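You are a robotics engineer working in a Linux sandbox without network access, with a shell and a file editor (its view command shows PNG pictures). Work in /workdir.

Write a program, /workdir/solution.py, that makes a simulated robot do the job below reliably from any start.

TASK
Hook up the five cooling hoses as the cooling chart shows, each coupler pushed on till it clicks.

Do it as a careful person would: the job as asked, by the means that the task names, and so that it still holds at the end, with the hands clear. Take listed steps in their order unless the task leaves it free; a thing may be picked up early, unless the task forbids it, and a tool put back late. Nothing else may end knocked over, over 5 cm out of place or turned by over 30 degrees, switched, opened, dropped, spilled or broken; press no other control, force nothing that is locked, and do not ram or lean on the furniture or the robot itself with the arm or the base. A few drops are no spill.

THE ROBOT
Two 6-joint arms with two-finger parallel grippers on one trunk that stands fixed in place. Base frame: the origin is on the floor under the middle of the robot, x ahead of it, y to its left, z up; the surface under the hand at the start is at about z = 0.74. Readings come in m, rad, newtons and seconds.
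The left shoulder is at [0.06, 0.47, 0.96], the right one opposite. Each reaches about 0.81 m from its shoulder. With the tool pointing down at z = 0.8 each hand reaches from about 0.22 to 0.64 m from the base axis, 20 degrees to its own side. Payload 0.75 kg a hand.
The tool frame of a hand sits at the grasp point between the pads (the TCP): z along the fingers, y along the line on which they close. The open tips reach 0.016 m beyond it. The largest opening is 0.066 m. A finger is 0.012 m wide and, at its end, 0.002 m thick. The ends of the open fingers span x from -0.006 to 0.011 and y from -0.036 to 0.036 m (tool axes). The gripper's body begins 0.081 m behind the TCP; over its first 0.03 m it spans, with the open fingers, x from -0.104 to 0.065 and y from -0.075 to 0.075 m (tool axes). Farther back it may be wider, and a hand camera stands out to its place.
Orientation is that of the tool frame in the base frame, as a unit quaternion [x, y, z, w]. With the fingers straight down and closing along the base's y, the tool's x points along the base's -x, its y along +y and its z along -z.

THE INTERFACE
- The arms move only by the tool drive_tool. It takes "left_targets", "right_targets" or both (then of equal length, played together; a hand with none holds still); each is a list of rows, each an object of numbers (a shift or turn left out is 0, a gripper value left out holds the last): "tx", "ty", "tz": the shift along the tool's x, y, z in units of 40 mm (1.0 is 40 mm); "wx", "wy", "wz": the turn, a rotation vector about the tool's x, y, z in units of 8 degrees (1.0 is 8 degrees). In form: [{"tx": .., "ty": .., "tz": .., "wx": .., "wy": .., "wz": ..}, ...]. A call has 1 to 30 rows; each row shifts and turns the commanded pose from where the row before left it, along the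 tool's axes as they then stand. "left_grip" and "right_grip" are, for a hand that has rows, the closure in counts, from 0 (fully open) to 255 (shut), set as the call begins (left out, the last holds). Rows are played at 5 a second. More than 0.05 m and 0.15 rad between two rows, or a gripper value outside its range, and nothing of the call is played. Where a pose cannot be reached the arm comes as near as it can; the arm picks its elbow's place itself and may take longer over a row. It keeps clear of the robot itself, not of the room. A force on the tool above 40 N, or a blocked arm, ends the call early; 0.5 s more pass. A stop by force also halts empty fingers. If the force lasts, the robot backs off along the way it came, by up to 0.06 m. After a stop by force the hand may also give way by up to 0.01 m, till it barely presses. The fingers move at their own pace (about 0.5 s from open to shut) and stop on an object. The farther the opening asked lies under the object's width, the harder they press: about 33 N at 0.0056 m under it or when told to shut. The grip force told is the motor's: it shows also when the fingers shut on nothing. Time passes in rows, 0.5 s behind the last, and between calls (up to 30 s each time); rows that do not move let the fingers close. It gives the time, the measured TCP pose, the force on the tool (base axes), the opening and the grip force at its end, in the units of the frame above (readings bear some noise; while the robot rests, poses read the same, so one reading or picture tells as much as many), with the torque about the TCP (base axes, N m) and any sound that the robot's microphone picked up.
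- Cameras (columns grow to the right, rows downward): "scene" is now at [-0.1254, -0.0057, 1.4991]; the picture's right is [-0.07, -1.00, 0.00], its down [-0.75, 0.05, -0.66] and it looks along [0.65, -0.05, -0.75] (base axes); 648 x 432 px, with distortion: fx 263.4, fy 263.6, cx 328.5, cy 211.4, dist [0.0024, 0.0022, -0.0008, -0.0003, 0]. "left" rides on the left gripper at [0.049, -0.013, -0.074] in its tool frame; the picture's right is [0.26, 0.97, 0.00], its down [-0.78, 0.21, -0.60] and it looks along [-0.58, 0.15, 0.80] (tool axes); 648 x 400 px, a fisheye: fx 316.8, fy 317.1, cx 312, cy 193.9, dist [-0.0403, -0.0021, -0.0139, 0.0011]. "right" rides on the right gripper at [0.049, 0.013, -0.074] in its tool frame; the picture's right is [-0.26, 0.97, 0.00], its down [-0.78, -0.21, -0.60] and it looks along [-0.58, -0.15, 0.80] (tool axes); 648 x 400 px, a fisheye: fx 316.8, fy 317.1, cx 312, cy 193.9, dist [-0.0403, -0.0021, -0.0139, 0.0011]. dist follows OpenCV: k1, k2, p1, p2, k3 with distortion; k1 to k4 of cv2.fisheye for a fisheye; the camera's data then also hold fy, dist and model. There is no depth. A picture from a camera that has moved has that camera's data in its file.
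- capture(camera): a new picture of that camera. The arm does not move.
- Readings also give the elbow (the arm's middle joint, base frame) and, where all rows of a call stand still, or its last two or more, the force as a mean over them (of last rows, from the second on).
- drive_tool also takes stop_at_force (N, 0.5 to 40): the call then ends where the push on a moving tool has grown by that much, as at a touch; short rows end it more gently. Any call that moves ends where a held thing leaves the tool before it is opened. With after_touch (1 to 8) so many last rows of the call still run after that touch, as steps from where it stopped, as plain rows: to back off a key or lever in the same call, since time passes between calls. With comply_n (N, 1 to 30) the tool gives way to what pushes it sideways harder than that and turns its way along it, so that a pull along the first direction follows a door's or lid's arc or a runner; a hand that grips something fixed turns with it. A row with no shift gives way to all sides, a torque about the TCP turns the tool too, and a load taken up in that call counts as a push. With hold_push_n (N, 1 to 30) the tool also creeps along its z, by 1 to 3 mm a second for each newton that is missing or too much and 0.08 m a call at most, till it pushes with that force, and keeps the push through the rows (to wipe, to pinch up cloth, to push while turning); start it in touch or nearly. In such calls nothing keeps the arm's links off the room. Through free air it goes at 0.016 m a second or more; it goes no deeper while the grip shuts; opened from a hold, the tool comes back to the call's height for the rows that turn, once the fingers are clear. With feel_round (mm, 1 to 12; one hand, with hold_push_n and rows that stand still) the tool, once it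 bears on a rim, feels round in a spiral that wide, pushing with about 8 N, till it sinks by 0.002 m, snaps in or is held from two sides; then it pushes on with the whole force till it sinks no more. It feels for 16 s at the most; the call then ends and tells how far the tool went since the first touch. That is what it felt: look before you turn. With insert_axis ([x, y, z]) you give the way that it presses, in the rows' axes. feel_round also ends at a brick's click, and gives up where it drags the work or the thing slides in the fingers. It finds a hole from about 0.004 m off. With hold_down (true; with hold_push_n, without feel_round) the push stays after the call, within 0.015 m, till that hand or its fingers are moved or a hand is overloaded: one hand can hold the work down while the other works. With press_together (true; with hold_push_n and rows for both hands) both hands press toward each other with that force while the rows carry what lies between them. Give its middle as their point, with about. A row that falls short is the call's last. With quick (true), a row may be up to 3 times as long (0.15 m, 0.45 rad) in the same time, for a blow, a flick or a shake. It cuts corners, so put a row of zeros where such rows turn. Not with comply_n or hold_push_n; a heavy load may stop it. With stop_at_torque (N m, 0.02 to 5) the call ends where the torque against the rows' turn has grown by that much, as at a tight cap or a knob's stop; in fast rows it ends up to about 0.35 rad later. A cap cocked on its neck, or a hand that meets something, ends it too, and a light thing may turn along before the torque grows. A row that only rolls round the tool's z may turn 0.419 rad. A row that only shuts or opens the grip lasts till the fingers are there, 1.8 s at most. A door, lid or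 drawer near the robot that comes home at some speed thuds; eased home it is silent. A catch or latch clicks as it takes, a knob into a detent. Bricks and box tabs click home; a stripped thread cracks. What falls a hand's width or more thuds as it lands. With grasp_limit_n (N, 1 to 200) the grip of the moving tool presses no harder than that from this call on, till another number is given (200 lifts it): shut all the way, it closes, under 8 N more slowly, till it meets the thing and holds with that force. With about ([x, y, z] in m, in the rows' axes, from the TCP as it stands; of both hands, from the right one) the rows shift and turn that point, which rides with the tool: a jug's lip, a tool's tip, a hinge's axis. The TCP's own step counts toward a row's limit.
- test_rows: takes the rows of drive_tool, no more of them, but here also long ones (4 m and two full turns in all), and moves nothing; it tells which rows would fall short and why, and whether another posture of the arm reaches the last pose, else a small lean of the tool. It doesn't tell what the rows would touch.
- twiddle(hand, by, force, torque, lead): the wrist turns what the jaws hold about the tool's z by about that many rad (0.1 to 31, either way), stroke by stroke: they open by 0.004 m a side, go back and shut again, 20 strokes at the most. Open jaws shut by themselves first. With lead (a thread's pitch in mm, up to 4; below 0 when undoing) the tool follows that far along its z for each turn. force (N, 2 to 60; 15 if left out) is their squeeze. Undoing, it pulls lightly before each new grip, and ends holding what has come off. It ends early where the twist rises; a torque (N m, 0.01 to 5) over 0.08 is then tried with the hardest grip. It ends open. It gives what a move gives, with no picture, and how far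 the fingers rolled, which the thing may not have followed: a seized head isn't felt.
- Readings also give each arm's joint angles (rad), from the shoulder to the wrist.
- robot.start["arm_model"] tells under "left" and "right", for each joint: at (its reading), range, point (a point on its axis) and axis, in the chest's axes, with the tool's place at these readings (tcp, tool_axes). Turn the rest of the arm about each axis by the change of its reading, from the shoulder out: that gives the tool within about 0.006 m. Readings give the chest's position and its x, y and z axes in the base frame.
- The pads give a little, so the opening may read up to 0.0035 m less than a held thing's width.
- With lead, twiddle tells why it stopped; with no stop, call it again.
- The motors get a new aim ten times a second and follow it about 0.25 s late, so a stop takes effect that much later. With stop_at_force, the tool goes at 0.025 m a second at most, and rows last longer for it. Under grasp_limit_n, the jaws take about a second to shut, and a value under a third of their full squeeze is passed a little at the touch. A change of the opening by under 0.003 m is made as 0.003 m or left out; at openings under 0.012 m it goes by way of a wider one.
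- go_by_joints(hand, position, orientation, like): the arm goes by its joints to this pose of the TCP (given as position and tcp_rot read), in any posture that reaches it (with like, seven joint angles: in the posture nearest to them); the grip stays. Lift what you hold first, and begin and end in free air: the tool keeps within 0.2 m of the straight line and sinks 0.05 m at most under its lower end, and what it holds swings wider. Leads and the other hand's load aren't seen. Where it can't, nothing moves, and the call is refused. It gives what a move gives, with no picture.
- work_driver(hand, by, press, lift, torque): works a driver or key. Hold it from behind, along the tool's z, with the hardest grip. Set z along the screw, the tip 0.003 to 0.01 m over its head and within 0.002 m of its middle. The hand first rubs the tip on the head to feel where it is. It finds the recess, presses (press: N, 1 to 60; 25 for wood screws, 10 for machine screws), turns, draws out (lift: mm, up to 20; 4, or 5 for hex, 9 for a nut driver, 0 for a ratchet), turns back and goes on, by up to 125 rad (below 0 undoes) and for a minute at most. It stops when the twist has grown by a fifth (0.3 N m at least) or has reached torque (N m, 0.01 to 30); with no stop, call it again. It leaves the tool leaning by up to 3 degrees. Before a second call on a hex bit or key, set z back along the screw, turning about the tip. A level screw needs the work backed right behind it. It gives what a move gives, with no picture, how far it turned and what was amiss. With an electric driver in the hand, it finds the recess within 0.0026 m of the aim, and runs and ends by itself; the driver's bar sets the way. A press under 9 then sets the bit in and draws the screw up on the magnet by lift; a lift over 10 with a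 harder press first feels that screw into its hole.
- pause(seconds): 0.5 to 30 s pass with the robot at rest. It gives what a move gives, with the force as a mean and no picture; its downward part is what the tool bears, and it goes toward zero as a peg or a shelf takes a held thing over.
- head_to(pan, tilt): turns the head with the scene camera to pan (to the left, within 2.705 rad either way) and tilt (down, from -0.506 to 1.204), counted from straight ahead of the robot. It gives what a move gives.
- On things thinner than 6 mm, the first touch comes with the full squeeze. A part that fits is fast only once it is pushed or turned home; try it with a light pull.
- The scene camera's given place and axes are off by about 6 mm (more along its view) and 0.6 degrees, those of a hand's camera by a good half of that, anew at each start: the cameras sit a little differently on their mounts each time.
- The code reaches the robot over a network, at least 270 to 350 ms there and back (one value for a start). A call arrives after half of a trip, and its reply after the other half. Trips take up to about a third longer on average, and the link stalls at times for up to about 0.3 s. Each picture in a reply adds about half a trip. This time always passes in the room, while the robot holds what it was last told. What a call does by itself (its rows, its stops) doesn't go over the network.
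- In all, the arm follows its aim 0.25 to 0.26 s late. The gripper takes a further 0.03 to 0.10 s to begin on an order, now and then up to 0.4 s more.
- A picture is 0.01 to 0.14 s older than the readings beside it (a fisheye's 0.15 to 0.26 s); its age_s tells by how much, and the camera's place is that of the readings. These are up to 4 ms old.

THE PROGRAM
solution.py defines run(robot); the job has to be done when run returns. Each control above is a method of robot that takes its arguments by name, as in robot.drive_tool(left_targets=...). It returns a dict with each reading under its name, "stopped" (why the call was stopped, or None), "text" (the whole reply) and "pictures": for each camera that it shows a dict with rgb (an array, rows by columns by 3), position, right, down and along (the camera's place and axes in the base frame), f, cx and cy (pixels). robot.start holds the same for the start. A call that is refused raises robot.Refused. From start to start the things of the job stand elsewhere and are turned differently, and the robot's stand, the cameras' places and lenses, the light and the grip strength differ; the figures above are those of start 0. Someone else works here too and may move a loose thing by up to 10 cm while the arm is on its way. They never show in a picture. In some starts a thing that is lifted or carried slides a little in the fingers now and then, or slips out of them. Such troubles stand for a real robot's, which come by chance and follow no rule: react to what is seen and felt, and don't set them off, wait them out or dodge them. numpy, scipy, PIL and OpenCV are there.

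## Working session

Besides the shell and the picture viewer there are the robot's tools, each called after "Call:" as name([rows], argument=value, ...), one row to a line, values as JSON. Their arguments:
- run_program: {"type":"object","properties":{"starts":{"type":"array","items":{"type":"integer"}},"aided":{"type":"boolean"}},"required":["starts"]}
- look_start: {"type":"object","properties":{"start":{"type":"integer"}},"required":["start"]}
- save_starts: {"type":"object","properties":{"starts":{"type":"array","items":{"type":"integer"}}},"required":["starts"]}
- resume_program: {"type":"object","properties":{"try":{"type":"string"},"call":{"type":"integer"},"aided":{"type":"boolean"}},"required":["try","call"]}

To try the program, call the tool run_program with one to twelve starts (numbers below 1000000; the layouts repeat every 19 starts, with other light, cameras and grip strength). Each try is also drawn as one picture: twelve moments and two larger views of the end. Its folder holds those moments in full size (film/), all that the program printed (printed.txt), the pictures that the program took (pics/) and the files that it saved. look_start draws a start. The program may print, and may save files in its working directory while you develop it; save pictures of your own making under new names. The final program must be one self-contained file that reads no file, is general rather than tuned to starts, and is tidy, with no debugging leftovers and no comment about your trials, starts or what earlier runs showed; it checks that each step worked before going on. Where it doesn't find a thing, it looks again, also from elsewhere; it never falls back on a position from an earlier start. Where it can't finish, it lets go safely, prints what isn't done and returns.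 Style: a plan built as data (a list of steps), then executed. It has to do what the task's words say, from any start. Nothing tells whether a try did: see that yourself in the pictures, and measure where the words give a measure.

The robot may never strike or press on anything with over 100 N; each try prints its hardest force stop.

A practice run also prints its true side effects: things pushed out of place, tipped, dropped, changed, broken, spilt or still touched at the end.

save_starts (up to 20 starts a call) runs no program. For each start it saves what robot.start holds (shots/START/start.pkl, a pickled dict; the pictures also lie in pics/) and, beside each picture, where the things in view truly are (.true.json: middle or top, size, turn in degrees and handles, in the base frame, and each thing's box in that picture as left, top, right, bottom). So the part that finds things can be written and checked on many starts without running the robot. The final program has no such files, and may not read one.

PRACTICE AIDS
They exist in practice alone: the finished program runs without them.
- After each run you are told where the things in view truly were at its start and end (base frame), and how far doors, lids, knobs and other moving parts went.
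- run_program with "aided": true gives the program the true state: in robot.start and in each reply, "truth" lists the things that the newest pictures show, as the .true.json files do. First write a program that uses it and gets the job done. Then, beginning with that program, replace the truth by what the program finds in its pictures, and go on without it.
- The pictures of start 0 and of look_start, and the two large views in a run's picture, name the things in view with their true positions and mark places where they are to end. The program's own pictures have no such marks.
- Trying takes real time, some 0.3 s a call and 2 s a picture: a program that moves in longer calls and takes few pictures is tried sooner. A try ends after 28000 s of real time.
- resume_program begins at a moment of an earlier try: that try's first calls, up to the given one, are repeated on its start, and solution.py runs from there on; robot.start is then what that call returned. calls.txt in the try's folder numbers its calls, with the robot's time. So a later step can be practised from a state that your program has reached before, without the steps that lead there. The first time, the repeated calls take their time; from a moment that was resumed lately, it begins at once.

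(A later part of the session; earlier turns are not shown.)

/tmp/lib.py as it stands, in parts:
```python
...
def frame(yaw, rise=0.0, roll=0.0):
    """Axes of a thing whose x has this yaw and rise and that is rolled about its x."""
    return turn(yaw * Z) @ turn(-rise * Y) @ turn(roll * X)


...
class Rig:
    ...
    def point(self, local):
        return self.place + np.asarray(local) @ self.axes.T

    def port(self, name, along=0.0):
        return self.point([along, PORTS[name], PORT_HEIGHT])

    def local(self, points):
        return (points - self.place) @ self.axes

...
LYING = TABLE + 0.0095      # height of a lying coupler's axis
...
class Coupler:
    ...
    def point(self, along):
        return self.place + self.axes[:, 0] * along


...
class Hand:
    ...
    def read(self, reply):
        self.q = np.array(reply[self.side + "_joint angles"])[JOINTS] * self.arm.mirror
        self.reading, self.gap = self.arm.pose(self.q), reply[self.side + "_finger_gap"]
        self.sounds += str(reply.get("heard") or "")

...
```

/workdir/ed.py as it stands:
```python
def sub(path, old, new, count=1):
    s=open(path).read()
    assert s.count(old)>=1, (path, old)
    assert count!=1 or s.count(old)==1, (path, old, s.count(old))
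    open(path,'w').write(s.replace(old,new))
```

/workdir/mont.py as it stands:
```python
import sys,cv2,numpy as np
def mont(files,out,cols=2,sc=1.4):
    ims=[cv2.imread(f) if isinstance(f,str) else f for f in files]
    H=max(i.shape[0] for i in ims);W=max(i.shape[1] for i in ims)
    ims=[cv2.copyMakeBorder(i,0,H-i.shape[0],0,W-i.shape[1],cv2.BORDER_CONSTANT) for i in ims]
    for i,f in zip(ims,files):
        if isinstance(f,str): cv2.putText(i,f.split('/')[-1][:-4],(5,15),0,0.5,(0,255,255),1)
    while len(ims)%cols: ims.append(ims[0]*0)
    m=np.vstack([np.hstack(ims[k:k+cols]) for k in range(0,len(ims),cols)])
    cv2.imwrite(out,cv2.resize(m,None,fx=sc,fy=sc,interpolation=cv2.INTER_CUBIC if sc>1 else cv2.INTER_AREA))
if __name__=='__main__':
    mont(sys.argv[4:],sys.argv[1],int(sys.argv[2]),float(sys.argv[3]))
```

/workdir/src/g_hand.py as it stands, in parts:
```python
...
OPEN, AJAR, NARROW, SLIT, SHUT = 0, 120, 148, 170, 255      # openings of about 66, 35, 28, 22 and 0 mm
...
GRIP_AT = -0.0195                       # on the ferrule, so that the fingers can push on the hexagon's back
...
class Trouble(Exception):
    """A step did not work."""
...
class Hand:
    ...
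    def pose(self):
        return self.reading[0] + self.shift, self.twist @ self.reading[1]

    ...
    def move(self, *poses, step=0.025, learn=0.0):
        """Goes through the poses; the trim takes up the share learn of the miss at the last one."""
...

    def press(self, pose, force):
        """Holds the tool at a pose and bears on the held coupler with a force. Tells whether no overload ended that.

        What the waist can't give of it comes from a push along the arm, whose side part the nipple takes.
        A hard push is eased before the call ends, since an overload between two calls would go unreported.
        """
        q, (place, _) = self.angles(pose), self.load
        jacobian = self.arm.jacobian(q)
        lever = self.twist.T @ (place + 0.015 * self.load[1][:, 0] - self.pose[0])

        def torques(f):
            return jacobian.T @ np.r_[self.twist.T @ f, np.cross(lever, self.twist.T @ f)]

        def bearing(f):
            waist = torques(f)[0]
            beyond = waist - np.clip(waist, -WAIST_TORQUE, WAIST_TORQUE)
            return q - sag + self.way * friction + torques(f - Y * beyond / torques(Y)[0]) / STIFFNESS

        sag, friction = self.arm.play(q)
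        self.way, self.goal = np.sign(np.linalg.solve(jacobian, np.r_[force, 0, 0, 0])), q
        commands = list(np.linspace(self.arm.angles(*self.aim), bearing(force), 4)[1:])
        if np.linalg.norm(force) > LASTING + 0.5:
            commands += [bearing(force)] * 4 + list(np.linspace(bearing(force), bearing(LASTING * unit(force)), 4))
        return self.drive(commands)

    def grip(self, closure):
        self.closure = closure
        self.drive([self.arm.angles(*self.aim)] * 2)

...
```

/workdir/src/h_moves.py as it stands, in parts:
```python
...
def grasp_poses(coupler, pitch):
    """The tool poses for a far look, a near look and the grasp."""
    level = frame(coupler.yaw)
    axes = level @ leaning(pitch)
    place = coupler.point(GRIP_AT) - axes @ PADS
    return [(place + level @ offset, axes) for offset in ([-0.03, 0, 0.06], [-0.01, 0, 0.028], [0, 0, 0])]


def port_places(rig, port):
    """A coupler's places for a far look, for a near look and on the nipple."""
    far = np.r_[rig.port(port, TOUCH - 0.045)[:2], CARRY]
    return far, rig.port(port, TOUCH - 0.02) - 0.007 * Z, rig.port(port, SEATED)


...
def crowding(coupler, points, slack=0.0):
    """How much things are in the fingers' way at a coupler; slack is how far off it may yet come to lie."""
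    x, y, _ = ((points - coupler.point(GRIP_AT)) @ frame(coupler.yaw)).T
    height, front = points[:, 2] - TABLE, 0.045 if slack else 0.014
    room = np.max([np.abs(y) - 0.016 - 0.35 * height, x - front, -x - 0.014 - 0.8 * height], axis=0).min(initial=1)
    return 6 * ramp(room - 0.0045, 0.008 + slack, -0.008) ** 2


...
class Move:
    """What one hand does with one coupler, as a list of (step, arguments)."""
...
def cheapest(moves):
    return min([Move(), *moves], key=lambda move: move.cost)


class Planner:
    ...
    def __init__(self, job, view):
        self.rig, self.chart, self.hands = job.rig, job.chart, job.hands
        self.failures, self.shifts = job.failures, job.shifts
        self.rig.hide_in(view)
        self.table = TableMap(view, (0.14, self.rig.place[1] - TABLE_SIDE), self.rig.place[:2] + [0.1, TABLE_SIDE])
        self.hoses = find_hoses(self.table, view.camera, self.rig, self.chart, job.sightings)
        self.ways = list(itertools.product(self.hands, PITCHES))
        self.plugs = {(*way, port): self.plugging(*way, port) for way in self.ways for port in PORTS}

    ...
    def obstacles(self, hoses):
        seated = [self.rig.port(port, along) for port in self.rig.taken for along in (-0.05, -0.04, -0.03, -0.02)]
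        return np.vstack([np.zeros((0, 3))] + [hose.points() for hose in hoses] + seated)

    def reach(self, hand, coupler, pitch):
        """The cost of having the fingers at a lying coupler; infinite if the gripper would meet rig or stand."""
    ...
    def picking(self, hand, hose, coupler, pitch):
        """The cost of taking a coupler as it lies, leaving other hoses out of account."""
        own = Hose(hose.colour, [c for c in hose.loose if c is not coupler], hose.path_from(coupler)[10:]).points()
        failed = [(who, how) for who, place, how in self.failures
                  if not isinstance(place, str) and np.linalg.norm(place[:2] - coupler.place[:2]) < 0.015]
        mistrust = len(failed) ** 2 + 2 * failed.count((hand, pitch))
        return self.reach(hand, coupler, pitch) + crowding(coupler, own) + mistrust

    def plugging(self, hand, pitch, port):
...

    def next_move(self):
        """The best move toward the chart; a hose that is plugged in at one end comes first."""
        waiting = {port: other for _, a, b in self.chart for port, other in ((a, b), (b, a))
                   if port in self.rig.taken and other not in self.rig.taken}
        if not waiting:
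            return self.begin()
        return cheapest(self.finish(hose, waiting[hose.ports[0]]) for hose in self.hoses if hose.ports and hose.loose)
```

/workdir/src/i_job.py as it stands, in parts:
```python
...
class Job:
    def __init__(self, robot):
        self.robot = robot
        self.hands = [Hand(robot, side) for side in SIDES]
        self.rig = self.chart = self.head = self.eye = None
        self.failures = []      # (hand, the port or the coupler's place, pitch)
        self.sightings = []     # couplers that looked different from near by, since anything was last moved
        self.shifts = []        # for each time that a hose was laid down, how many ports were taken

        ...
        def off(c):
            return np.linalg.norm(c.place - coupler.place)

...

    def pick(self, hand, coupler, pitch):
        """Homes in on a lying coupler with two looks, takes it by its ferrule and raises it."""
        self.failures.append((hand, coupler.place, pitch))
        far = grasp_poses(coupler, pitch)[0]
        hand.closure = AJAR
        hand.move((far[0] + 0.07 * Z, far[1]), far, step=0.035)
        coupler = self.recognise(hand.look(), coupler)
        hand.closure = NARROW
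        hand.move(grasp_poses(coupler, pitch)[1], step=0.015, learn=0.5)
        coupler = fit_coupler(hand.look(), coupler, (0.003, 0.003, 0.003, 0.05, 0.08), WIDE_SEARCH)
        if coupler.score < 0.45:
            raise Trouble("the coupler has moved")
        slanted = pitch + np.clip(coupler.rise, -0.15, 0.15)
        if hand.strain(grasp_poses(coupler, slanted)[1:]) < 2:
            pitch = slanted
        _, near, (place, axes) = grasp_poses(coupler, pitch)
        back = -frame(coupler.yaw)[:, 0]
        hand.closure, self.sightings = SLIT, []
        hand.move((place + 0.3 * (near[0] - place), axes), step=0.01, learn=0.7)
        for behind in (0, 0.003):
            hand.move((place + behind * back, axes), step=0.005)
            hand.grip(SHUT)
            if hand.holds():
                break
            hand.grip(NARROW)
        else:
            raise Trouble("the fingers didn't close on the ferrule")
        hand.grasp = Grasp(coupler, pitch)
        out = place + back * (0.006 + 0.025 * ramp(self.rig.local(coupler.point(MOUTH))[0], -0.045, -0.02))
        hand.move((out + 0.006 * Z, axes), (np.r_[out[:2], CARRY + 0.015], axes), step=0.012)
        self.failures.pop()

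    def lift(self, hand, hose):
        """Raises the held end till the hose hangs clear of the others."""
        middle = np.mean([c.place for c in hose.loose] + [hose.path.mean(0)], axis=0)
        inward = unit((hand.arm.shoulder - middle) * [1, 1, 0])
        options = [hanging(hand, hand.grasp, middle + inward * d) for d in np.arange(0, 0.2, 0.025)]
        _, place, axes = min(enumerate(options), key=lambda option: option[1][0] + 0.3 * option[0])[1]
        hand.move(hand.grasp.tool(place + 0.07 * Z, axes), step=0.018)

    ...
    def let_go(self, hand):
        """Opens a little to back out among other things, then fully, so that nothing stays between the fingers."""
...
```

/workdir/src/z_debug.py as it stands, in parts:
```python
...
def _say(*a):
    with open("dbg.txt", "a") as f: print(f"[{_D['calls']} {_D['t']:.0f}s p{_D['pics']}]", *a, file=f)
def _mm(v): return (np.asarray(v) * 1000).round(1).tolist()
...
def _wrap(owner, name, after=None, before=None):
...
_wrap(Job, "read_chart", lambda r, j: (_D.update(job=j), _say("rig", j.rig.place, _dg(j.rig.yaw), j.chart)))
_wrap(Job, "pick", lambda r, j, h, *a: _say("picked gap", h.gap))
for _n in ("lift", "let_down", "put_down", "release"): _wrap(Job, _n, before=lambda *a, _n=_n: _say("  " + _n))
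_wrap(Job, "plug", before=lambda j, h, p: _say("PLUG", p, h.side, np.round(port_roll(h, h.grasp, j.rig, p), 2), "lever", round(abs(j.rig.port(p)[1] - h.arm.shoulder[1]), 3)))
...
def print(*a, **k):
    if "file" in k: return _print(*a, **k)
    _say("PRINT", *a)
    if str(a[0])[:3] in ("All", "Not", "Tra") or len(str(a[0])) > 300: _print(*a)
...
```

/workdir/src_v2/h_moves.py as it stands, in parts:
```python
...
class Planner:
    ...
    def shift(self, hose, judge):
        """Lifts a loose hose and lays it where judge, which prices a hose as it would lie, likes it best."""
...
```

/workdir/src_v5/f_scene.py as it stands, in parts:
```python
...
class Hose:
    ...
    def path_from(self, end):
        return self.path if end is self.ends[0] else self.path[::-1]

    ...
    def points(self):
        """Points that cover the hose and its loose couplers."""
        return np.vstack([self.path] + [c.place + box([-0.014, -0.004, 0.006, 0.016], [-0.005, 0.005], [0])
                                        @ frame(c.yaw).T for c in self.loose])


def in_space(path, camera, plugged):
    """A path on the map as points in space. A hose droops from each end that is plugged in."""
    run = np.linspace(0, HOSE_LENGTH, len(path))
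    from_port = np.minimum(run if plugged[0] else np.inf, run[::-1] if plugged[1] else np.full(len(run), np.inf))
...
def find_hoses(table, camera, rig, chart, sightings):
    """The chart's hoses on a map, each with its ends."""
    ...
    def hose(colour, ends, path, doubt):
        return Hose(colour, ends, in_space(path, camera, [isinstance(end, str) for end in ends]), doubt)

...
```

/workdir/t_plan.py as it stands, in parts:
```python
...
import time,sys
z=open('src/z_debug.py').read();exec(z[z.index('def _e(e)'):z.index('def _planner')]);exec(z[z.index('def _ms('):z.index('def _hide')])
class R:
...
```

View /workdir/v/m.png

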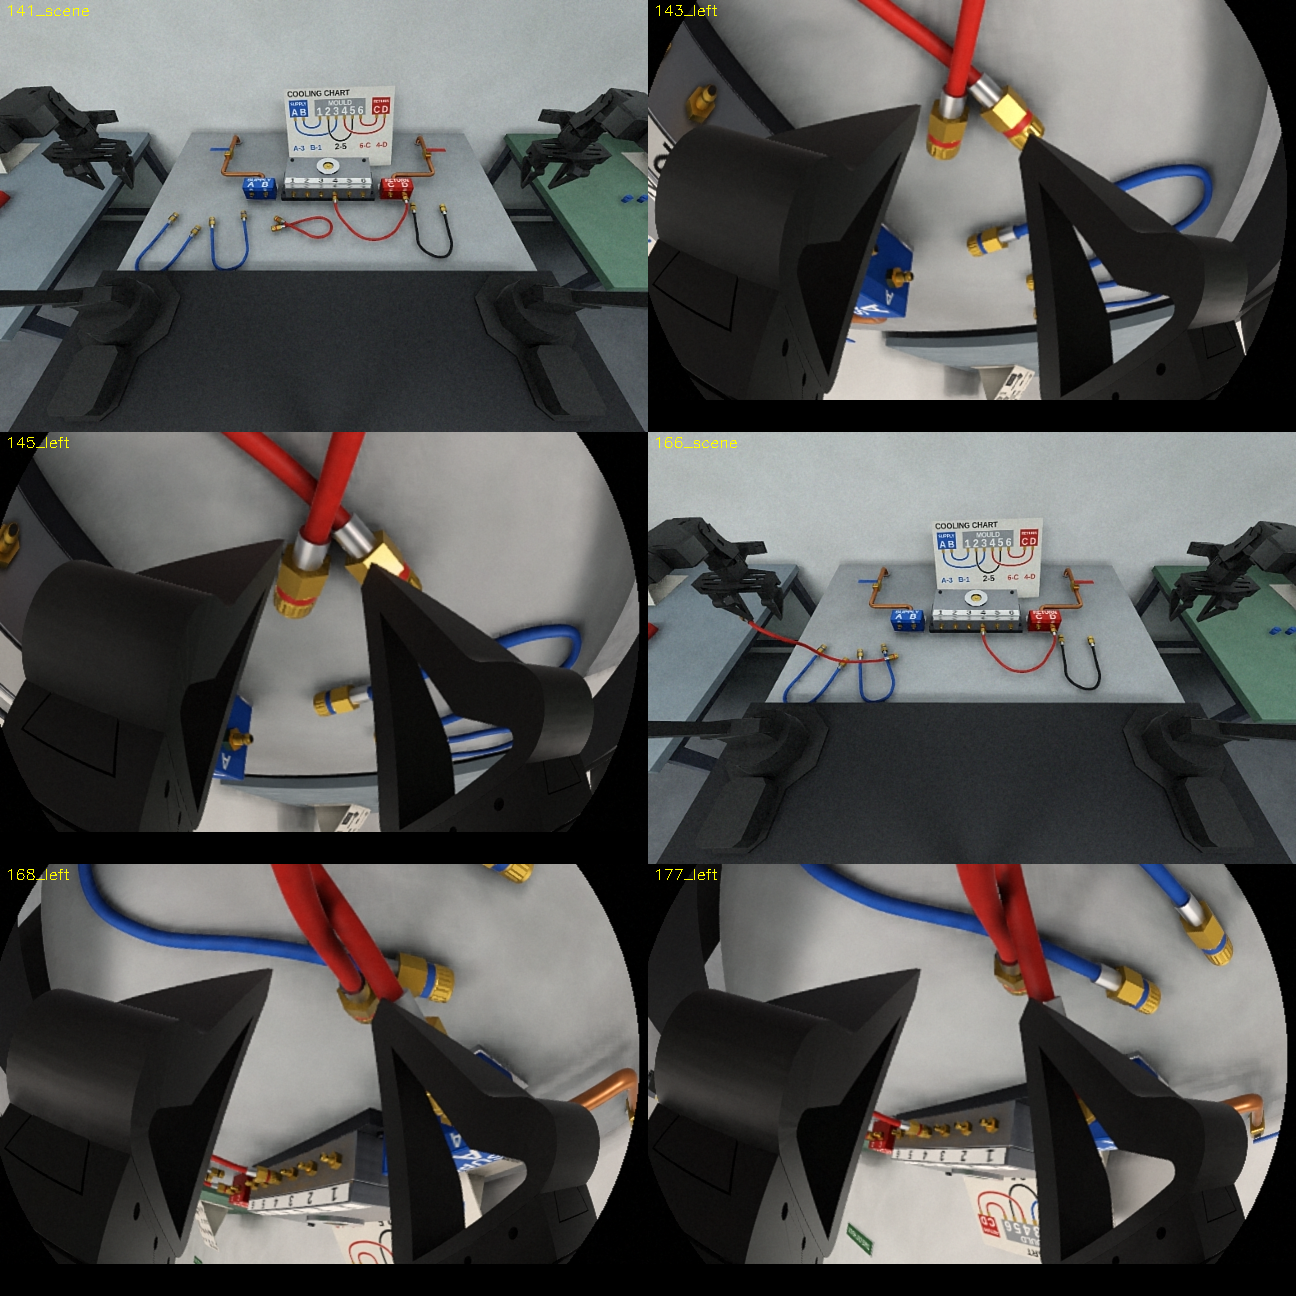

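```bash
cd /workdir
cat > t_desc.py <<'E'
import glob,re,numpy as np,sys
A=[]
for f in sorted(sum([glob.glob(a) for a in sys.argv[1:]],[])):
    L=open(f).read().split('\n')
    for i,l in enumerate(L):
        if 'grip 255' in l and '    move' in L[i-1]:
            m=re.search(r'move (\[.*?\]) (\[.*?\]) (\S+)',L[i-1]);miss=np.array(eval(m[1]));gap=float(l.split()[-1])
            if float(m[3])<.02: continue
            nxt=next((k for k in L[i+1:] if 'PRINT' in k or 'survey' in k),'')
            A.append((f.split('/')[1],l.split(']')[0],miss,float(m[3]),gap,nxt.split('] ')[1][:60] if 'PRINT' in nxt else ''))
M=np.array([a[2] for a in A]);print(len(A),'z',np.percentile(M[:,2],[1,10,50,90,95,99]),'xy',np.percentile(np.hypot(M[:,0],M[:,1]),[50,90,95,99]))
for a in A:
    if a[2][2]>2.8 or np.hypot(*a[2][:2])>3 or a[5] or not .0095<a[4]<.012: print(*a)
E
python3 t_desc.py 'runs/02[6-8]*/dbg.txt' 'runs/03[12]*/dbg.txt'
```

```text
529 z [-1.4   -0.8    0.     1.1    1.6    5.044] xy [0.86023253 1.80277564 2.33366641 3.83044592]
027_start39 [140 270s p24 [ 3.1 -3.3  8.6] 0.0223 0.0111 
027_start46 [72 164s p14 [ 0.2  0.3 -0.3] 0.022 0.011 PRINT lift: the coupler slipped or caught on something
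027_start50 [298 543s p44 [ 0.2 -0.1  0.1] 0.022 0.011 PRINT pick: the coupler slipped or caught on something
027_start51 [321 578s p47 [-0.8 -0.9 -0.7] 0.0219 0.0111 PRINT let_down: the left hand was held up
027_start51 [342 631s p50 [ 1.3 -3.4  3.9] 0.0219 0.0111 PRINT plug: the coupler doesn't go onto port 4
027_start53 [202 366s p31 [0.4 0.3 1.3] 0.0221 0.0138 PRINT plug: the hose in the hand has another colour
028_start45 [28 53s p8 [ 2.  -0.3  0. ] 0.022 0.0164 
028_start56 [286 559s p42 [ 0.1 -0.8 -0. ] 0.0216 0.0109 PRINT pick: the coupler slipped or caught on something
028_start57 [90 182s p16 [1.  1.3 4.3] 0.0216 0.0111 
028_start62 [207 413s p32 [ 1.6 -0.8  0.5] 0.022 0.0109 PRINT pick: the coupler slipped or caught on something
028_start63 [296 538s p44 [ 2.1 -3.1  0.5] 0.0218 0.0109 
031_start101 [300 582s p47 [-1.9  1.  -0.1] 0.0218 0.0109 PRINT plug: the left hand was held up
031_start101 [383 735s p61 [1.6 1.  0. ] 0.0218 0.0109 PRINT pick: the coupler slipped or caught on something
032_start113 [28 62s p8 [0.3 0.5 0.3] 0.0219 0.0108 PRINT pick: the coupler slipped or caught on something
032_start113 [296 679s p46 [-1.1  0.7  0.1] 0.0219 0.0108 PRINT pick: the coupler slipped or caught on something
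032_start115 [122 272s p21 [-0.6 -3.6  5.1] 0.0224 0.0109 
032_start115 [226 535s p49 [ 1.3 -3.8  6. ] 0.0224 0.0 PRINT pick: the fingers didn't close on the ferrule
032_start115 [229 540s p49 [9.3 1.5 6.8] 0.028 0.0 PRINT pick: the fingers didn't close on the ferrule
032_start115 [284 650s p57 [-5.4 -2.8  4.9] 0.0227 0.0 PRINT pick: the fingers didn't close on the ferrule
032_start115 [287 654s p57 [ 1.5 -0.4  1.5] 0.028 0.0067 PRINT pick: the fingers didn't close on the ferrule
032_start115 [336 750s p65 [ 0.7  4.5 10.1] 0.0221 0.0132 PRINT pick: the fingers didn't close on the ferrule
032_start115 [339 753s p65 [ 2.2 -0.3  0.9] 0.0283 0.0067 PRINT pick: the fingers didn't close on the ferrule
032_start115 [354 783s p68 [0.3 0.6 1.1] 0.0218 0.0109 PRINT lift: the coupler slipped or caught on something
032_start115 [372 820s p71 [-1.8  2.9  5.8] 0.0221 0.0112 PRINT lift: the coupler slipped or caught on something
032_start115 [529 1121s p94 [-0.7  0.5  1.1] 0.0221 0.0109 PRINT lift: the coupler slipped or caught on something
032_start116 [390 810s p55 [0.5 0.5 0.9] 0.022 0.0108 PRINT lift: the coupler slipped or caught on something
032_start120 [279 618s p40 [0.7 0.9 0.3] 0.0221 0.0195 
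032_start120 [282 622s p40 [ 3.8 -0.7  1.8] 0.0275 0.0109 
032_start121 [361 750s p54 [ 0.4 -0.1 -0.1] 0.0218 0.0109 PRINT pick: the coupler slipped or caught on something
```

```bash
cd /workdir && cp -r src src_v6 && sed -n 119,135p runs/032_start115/calls.txt && cat > solution.py <<'E'
def run(robot):
    robot.capture(camera="left")
    r=robot.drive_tool(left_targets=[dict(tz=-0.4)]*5)
    print(r["left_position"],r["left_finger_gap"])
    robot.capture(camera="left")
    robot.drive_tool(left_targets=[dict(tz=-0.5)]*4)
    robot.capture(camera="left")
E
```

```text
119 267.6 s capture
120 269.5 s drive_tool
121 270.8 s drive_tool
122 272.3 s drive_tool
123 274.6 s drive_tool
124 280.1 s drive_tool
125 283.0 s drive_tool
126 284.9 s pause
127 291.8 s drive_tool
128 293.0 s drive_tool
129 294.1 s drive_tool
130 296.2 s drive_tool
131 297.6 s drive_tool
132 299.2 s drive_tool
133 300.6 s drive_tool
134 302.3 s drive_tool
135 304.2 s drive_tool
```

Call:
resume_program(try="runs/032_start115", call=121)

```text
start 115: the program ran to its end; ended at 276 s after 5 calls; force stops 0; side effects: none; picture: runs/033_start115/film.png
truly, at the start (base frame, m): blue hose middle [0.298, 0.319, 0.746]; blue hose coupler middle [0.393, 0.402, 0.75], turned -74.0 degrees; blue hose coupler middle [0.422, 0.298, 0.75], turned -74.0 degrees; blue hose middle [0.32, 0.047, 0.749]; blue hose coupler middle [0.435, 0.029, 0.75], turned -121.0 degrees; blue hose coupler middle [0.418, -0.015, 0.75], turned -99.0 degrees; black hose middle [0.343, -0.357, 0.746]; black hose coupler middle [0.461, -0.309, 0.75], turned -93.0 degrees; black hose coupler middle [0.454, -0.417, 0.75], turned -93.0 degrees; red hose middle [0.291, 0.137, 0.748]; red hose coupler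 middle [0.396, 0.215, 0.75], turned -73.0 degrees; red hose coupler middle [0.404, 0.121, 0.752], turned -68.0 degrees; red hose middle [0.295, -0.203, 0.746]; red hose coupler middle [0.392, -0.122, 0.75], turned -75.0 degrees; red hose coupler middle [0.419, -0.226, 0.75], turned -75.0 degrees
truly, at the end (base frame, m): blue hose middle [0.298, 0.319, 0.746]; blue hose coupler middle [0.393, 0.402, 0.75], turned -74.0 degrees; blue hose coupler middle [0.422, 0.298, 0.75], turned -74.0 degrees; blue hose middle [0.279, 0.537, 0.746]; blue hose coupler middle [0.413, 0.545, 0.75], turned -108.0 degrees; blue hose coupler middle [0.359, 0.45, 0.75], turned -108.0 degrees; black hose middle [0.343, -0.357, 0.746]; black hose coupler middle [0.461, -0.309, 0.75], turned -93.0 degrees; black hose coupler middle [0.454, -0.417, 0.75], turned -93.0 degrees; red hose middle [0.381, 0.067, 0.749]; red hose coupler middle [0.375, 0.174, 0.751], turned -157.0 degrees; red hose coupler middle [0.405, 0.169, 0.751], turned 145.0 degrees; red hose middle [0.376, -0.15, 0.771]; red hose coupler middle [0.476, -0.025, 0.785], turned -89.0 degrees; red hose coupler middle [0.476, -0.275, 0.785], turned -90.0 degrees; cooling chart middle [0.783, -0.047, 0.873], turned -86.0 degrees
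[0.3868, 0.1473, 0.8261] 0.0218
```

```bash
cd /workdir && cat > solution.py <<'E'
def run(robot):
    robot.capture(camera="left")
    r=robot.drive_tool(left_targets=[dict(tz=-0.4)]*5)
    print(r["left_position"],r["left_finger_gap"])
    robot.capture(camera="left")
    robot.drive_tool(left_targets=[dict(tz=-0.5)]*4)
    robot.capture(camera="left")
    robot.capture(camera="scene")
    robot.drive_tool(left_targets=[{}]*4,left_grip=0)
    robot.capture(camera="left")
    robot.capture(camera="scene")
E
```

```text
(no output)
```

Call:
resume_program(try="runs/032_start115", call=122)

```text
start 115: the program ran to its end; ended at 282 s after 9 calls; force stops 0; side effects: cw end3a is still touched; cw hose red3 is still touched; picture: runs/034_start115/film.png
truly, at the start (base frame, m): blue hose middle [0.298, 0.319, 0.746]; blue hose coupler middle [0.393, 0.402, 0.75], turned -74.0 degrees; blue hose coupler middle [0.422, 0.298, 0.75], turned -74.0 degrees; blue hose middle [0.32, 0.047, 0.749]; blue hose coupler middle [0.435, 0.029, 0.75], turned -121.0 degrees; blue hose coupler middle [0.418, -0.015, 0.75], turned -99.0 degrees; black hose middle [0.343, -0.357, 0.746]; black hose coupler middle [0.461, -0.309, 0.75], turned -93.0 degrees; black hose coupler middle [0.454, -0.417, 0.75], turned -93.0 degrees; red hose middle [0.291, 0.137, 0.748]; red hose coupler middle [0.396, 0.215, 0.75], turned -73.0 degrees; red hose coupler middle [0.404, 0.121, 0.752], turned -68.0 degrees; red hose middle [0.295, -0.203, 0.746]; red hose coupler middle [0.392, -0.122, 0.75], turned -75.0 degrees; red hose coupler middle [0.419, -0.226, 0.75], turned -75.0 degrees
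truly, at the end (base frame, m): blue hose middle [0.298, 0.319, 0.746]; blue hose coupler middle [0.393, 0.402, 0.75], turned -74.0 degrees; blue hose coupler middle [0.422, 0.298, 0.75], turned -74.0 degrees; blue hose middle [0.279, 0.537, 0.746]; blue hose coupler middle [0.413, 0.545, 0.75], turned -108.0 degrees; blue hose coupler middle [0.359, 0.45, 0.75], turned -108.0 degrees; black hose middle [0.343, -0.357, 0.746]; black hose coupler middle [0.461, -0.309, 0.75], turned -93.0 degrees; black hose coupler middle [0.454, -0.417, 0.75], turned -93.0 degrees; red hose middle [0.356, 0.076, 0.845]; red hose coupler middle [0.344, 0.176, 0.895], turned -157.0 degrees; red hose coupler middle [0.414, 0.117, 0.764], turned 65.0 degrees; red hose middle [0.376, -0.15, 0.771]; red hose coupler middle [0.476, -0.025, 0.785], turned -89.0 degrees; red hose coupler middle [0.476, -0.275, 0.785], turned -90.0 degrees; cooling chart middle [0.783, -0.047, 0.873], turned -86.0 degrees
[0.3865, 0.1489, 0.8269] 0.0109
```

```bash
cd /workdir && python3 mont.py v/m.png 2 1 $(ls runs/033_start115/pics/*left.png | tail -3 | head -2) $(ls runs/034_start115/pics/*left.png | tail -4)
```

```text
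(no output)
```

View /workdir/v/m.png

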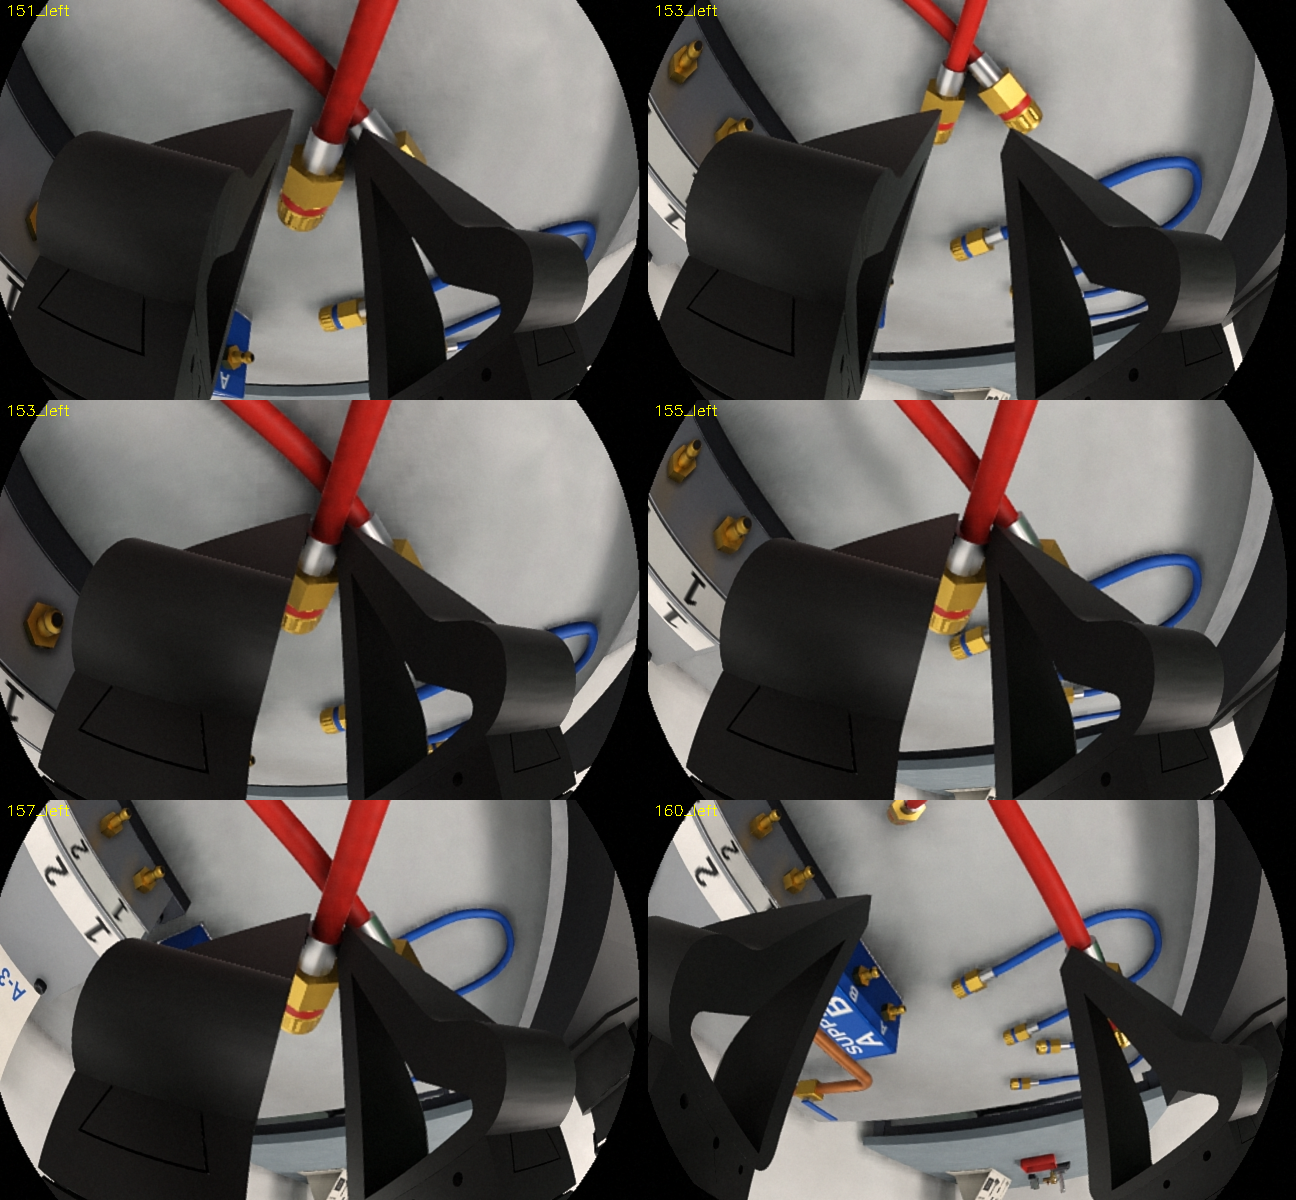

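```bash
cd /workdir && f(){ ls runs/$1/pics/*.png | grep -v /000_ | sed -n "$2p"; }; python3 mont.py v/m.png 2 1 $(f 027_start39 23) $(f 027_start39 24) $(f 027_start51 49) $(f 027_start51 50) $(f 028_start57 15) $(f 028_start57 16); awk '/^\[(34[0-9]|35[0-9]|36[0-5]) /' runs/027_start51/dbg.txt | cut -c1-150 | head -30
```

```text
[340 628s p50]     move [-0.0, 0.7, -0.1] [0.0, -0.2, -0.2] 0.0219 [0.8, -1.3, 0.1]
[341 630s p50]     move [1.3, -3.4, 3.9] [-0.5, -0.5, -0.2] 0.0219 [0.8, -1.3, 0.1]
[342 631s p50]     grip 255 0.0111
[343 633s p50]     move [-1.1, -1.8, -0.1] [0.1, -0.0, -0.3] 0.0111 [0.8, -1.3, 0.1]
[343 633s p50] picked gap 0.0111
[343 633s p50]   lift
[344 638s p50]     move [-0.1, 0.4, 2.5] [-0.1, 0.1, 0.1] 0.0111 [0.8, -1.3, 0.1]
[344 638s p50]   let_down
[345 640s p50]     move [0.4, -1.5, -0.7] [0.1, -0.2, -0.2] 0.0111 [0.8, -1.3, 0.1]
[348 650s p50]     move [0.4, 1.1, -1.2] [0.2, 0.3, -0.1] 0.0111 [0.8, -1.3, 0.1]
[348 650s p50] PLUG 4 left [ 0. -0.] lever 0.402
[349 651s p50]     move [0.3, 1.0, -1.7] [0.2, 0.5, 0.0] 0.0111 [0.6, -1.7, 0.9]
[350 651s p51]   fit r[15.9, -0.1, -20.4] yaw0.0 rise-20.3 roll53.7 s0.31
[350 651s p51]   rig [-1.6, -2.4, 2.6] [-0.5, -0.3, -0.0] 0.7
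[351 654s p51]     move [0.8, 1.1, -0.4] [0.0, 0.2, -0.1] 0.0111 [0.2, -2.3, 1.1]
[352 654s p52]   fit r[17.7, 0.1, -15.1] yaw-0.4 rise-6.4 roll31.1 s0.33
[353 656s p52]     move [-0.2, -0.5, -0.9] [0.6, -0.0, -0.4] 0.0111 [0.3, -2.0, 1.6]
[354 656s p53]   fit r[17.4, 0.1, -15.2] yaw-0.3 rise-7.2 roll-2.1 s0.35
[355 657s p53]     move [-0.4, -2.2, 1.6] [0.3, 0.1, -0.6] 0.0111 [0.5, -1.0, 0.8]
[356 657s p54]   fit r[17.5, 0.2, -16.6] yaw-0.2 rise-9.8 roll27.5 s0.32
[357 659s p54]     move [0.7, 0.8, 0.6] [0.1, -0.1, -0.3] 0.0111 [0.2, -1.3, 0.5]
[358 659s p55]   fit r[17.6, 0.2, -16.1] yaw-0.5 rise-8.4 roll23.0 s0.28
[359 661s p55]     move [-1.4, 1.9, -0.5] [0.4, 0.2, 0.1] 0.0111 [0.9, -2.3, 0.8]
[360 661s p56]   fit r[17.5, 0.1, -15.2] yaw-0.4 rise-7.2 roll29.3 s0.30
[361 662s p56]     move [-0.2, -0.2, -1.2] [0.3, 0.3, 0.0] 0.0111 [1.0, -2.2, 1.4]
[362 662s p57]   fit r[15.0, 0.1, -20.6] yaw-0.1 rise-19.5 roll57.9 s0.43
[362 662s p57] TROUBLE in plug the coupler doesn't go onto port 4
[362 662s p57] PRINT plug: the coupler doesn't go onto port 4
[362 662s p57]   release
[363 664s p57]     grip 255 0.0111
```

View /workdir/v/m.png

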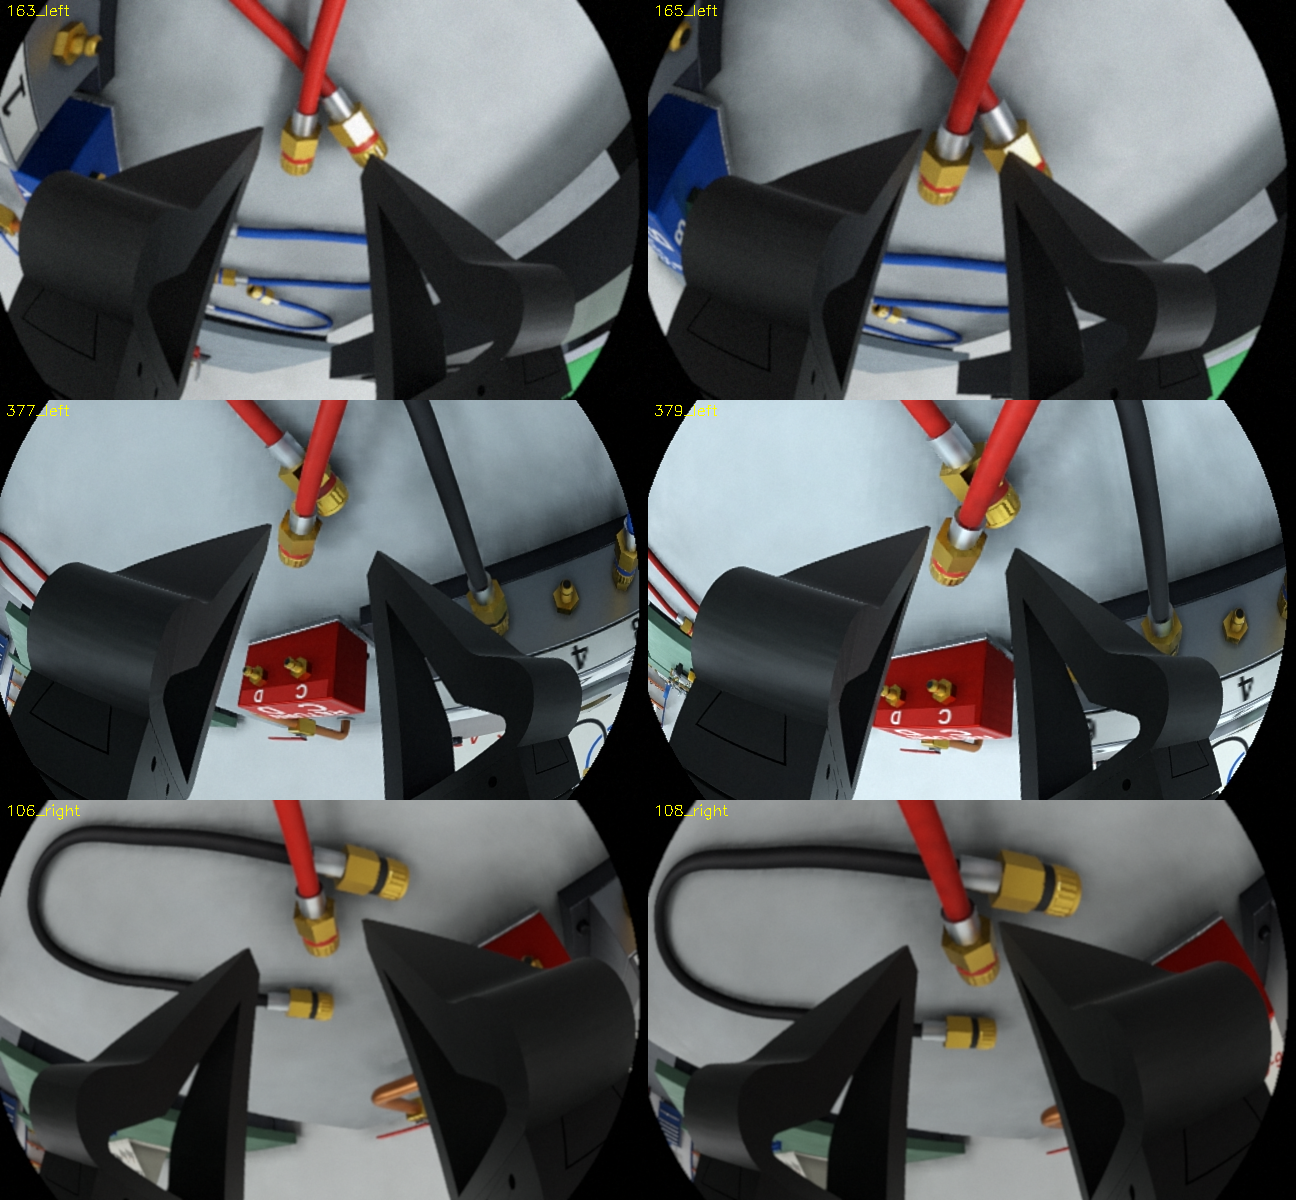

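```bash
cd /workdir && cat > /tmp/e.py <<'E'
import sys;sys.path.insert(0,'/workdir')
from ed import sub
sub('src/f_scene.py','''                                        @ frame(c.yaw).T for c in self.loose])
''','''                                        @ frame(c.yaw).T for c in self.loose])

    def without(self, end):
        """What is left of the hose without one loose end and the stretch next to it."""
        return Hose(self.colour, [c for c in self.loose if c is not end], self.path_from(end)[10:])
''')
sub('src/h_moves.py','''def port_places(rig, port):
''','''def by_front(coupler):
    """A stand-in for a coupler; its grasp poses take the real one by its front."""
    return Coupler(coupler.colour, np.r_[coupler.point(0.01 - GRIP_AT)[:2], LYING], coupler.yaw)


def failed_at(failures, coupler):
    """The hands and pitches that have failed to take a coupler from this one's place."""
    return [(hand, pitch) for hand, place, pitch in failures
            if not isinstance(place, str) and np.linalg.norm(place[:2] - coupler.place[:2]) < 0.015]


def port_places(rig, port):
''')
sub('src/h_moves.py','''        own = Hose(hose.colour, [c for c in hose.loose if c is not coupler], hose.path_from(coupler)[10:]).points()
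        failed = [(who, how) for who, place, how in self.failures
                  if not isinstance(place, str) and np.linalg.norm(place[:2] - coupler.place[:2]) < 0.015]
        mistrust = len(failed) ** 2 + 2 * failed.count((hand, pitch))
        return self.reach(hand, coupler, pitch) + crowding(coupler, own) + mistrust
''','''        failed = failed_at(self.failures, coupler)
        mistrust = len(failed) ** 2 + 2 * failed.count((hand, pitch))
        return self.reach(hand, coupler, pitch) + crowding(coupler, hose.without(coupler).points()) + mistrust
''')
sub('src/h_moves.py','''        self.failures, self.shifts = job.failures, job.shifts
''','''        self.failures, self.shifts, self.hemmed = job.failures, job.shifts, job.hemmed
''')
sub('src/h_moves.py','''        self.hoses = find_hoses(self.table, view.camera, self.rig, self.chart, job.sightings)
''','''        under_rig = self.rig.local(self.table.grid)
        self.table.maps[(under_rig[..., 0] > -0.008) & (np.abs(under_rig[..., 1]) < 0.31)] = 0
        self.hoses = find_hoses(self.table, view.camera, self.rig, self.chart, job.sightings)
''')
sub('src/h_moves.py','''    def next_move(self):
        """The best move toward the chart; a hose that is plugged in at one end comes first."""
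''','''    def freeing(self, coupler):
        """Shifts a coupler whose ferrule is hemmed in to where the fingers get at it."""
        def parts(hose):
            ends = [c for c in hose.loose if np.linalg.norm(c.place[:2] - coupler.place[:2]) < 0.018]
            return hose.without(ends[0]) if ends else hose

        others, moves = self.obstacles(map(parts, self.hoses)), []
        for way in np.radians([0, 35, -35, 70, -70, 110, -110]):
            spot = replace(coupler, place=coupler.place + 0.035 * frame(coupler.yaw + way)[:, 0])
            moves += [Move(crowding(spot, others, 0.008) + 0.3 * abs(way)
                           + sum(self.reach(hand, c, pitch) for c in (coupler, by_front(coupler), by_front(spot))),
                           hand, (("shift", coupler, pitch, spot.place - coupler.place),)) for hand, pitch in self.ways]
        return cheapest(moves)

    def next_move(self):
        """The best move toward the chart: a hemmed-in coupler comes first, then a hose that is on one port."""
        if self.hemmed and (move := self.freeing(self.hemmed)).hand:
            return move
''')
sub('src/i_job.py','''        self.rig = self.chart = self.head = self.eye = None
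''','''        self.rig = self.chart = self.head = self.eye = None
        self.hemmed = None      # a coupler whose ferrule the fingers have just failed to get at
''')
sub('src/i_job.py','''    def pick(self, hand, coupler, pitch):
        """Homes in on a lying coupler with two looks, takes it by its ferrule and raises it."""
        self.failures.append((hand, coupler.place, pitch))
        far = grasp_poses(coupler, pitch)[0]
        hand.closure = AJAR
''','''    def home_in(self, hand, coupler, pitch):
        """Brings the fingers near a lying coupler with two looks. Gives the coupler as it lies."""
        far = grasp_poses(coupler, pitch)[0]
        hand.closure, self.hemmed = AJAR, None
''')
sub('src/i_job.py','''            raise Trouble("the coupler has moved")
''','''            raise Trouble("the coupler has moved")
        return coupler

    def pick(self, hand, coupler, pitch):
        """Takes a lying coupler by its ferrule and raises it.

        A fingertip that rests on another coupler may wedge in it as it shuts, so that is left for a last resort.
        """
        last_resort = len(failed_at(self.failures, coupler)) > 1
        self.failures.append((hand, coupler.place, pitch))
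        coupler = self.home_in(hand, coupler, pitch)
''')
sub('src/i_job.py','''            hand.move((place + behind * back, axes), step=0.005)
            hand.grip(SHUT)
''','''            if not hand.sink((place + behind * back, axes)) and not last_resort:
                self.hemmed = coupler
                hand.move(near, step=0.01)
                raise Trouble("something lies in the fingers' way")
            hand.grip(SHUT)
''')
sub('src/i_job.py','''    def lift(self, hand, hose):
''','''    def shift(self, hand, coupler, pitch, by):
        """Takes a lying coupler by its front and sets it down a little way off."""
        place, axes = grasp_poses(by_front(self.home_in(hand, coupler, pitch)), pitch)[2]
        hand.move((place + 0.028 * Z, axes), (place + 0.018 * Z, axes), step=0.01, learn=0.7)
        if not hand.sink((place, axes)):
            hand.move((place + 0.028 * Z, axes), step=0.01)
            raise Trouble("something lies in the fingers' way")
        hand.grip(SHUT)
        hand.move(*[(place + t * by + up * Z, axes) for t, up in ((0, 0.015), (1, 0.015), (1, 0.003))], step=0.01)
        self.sightings = []
        self.let_go(hand)

    def lift(self, hand, hose):
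''')
sub('src/g_hand.py','''    def press(self, pose, force):
''','''    def sink(self, pose):
        """Goes slowly down to a pose. Tells whether it got there without landing on something."""
        self.move(pose, step=0.005)
        return self.pose[0][2] < pose[0][2] + 0.003

    def press(self, pose, force):
''')
sub('src/z_debug.py','''for _n in ("lift", "let_down", "put_down", "release")''','''for _n in ("lift", "let_down", "put_down", "release", "shift")''')
sub('src/z_debug.py','''_wrap(Job, "pick", ''','''_wrap(Job, "shift", before=lambda j, h, c, p, by: _say("SHIFT", _mm(by @ frame(c.yaw))))
_wrap(Job, "pick", ''')
E
python3 /tmp/e.py && ./build.sh && awk 'length>120{print FILENAME": "FNR}' src/[a-y]_*.py; python3 -V; grep -n ":=" src/*.py | head
```

```text
1878 solution.py
Python 3.13.15
src/h_moves.py:326:        if self.hemmed and (move := self.freeing(self.hemmed)).hand:
```

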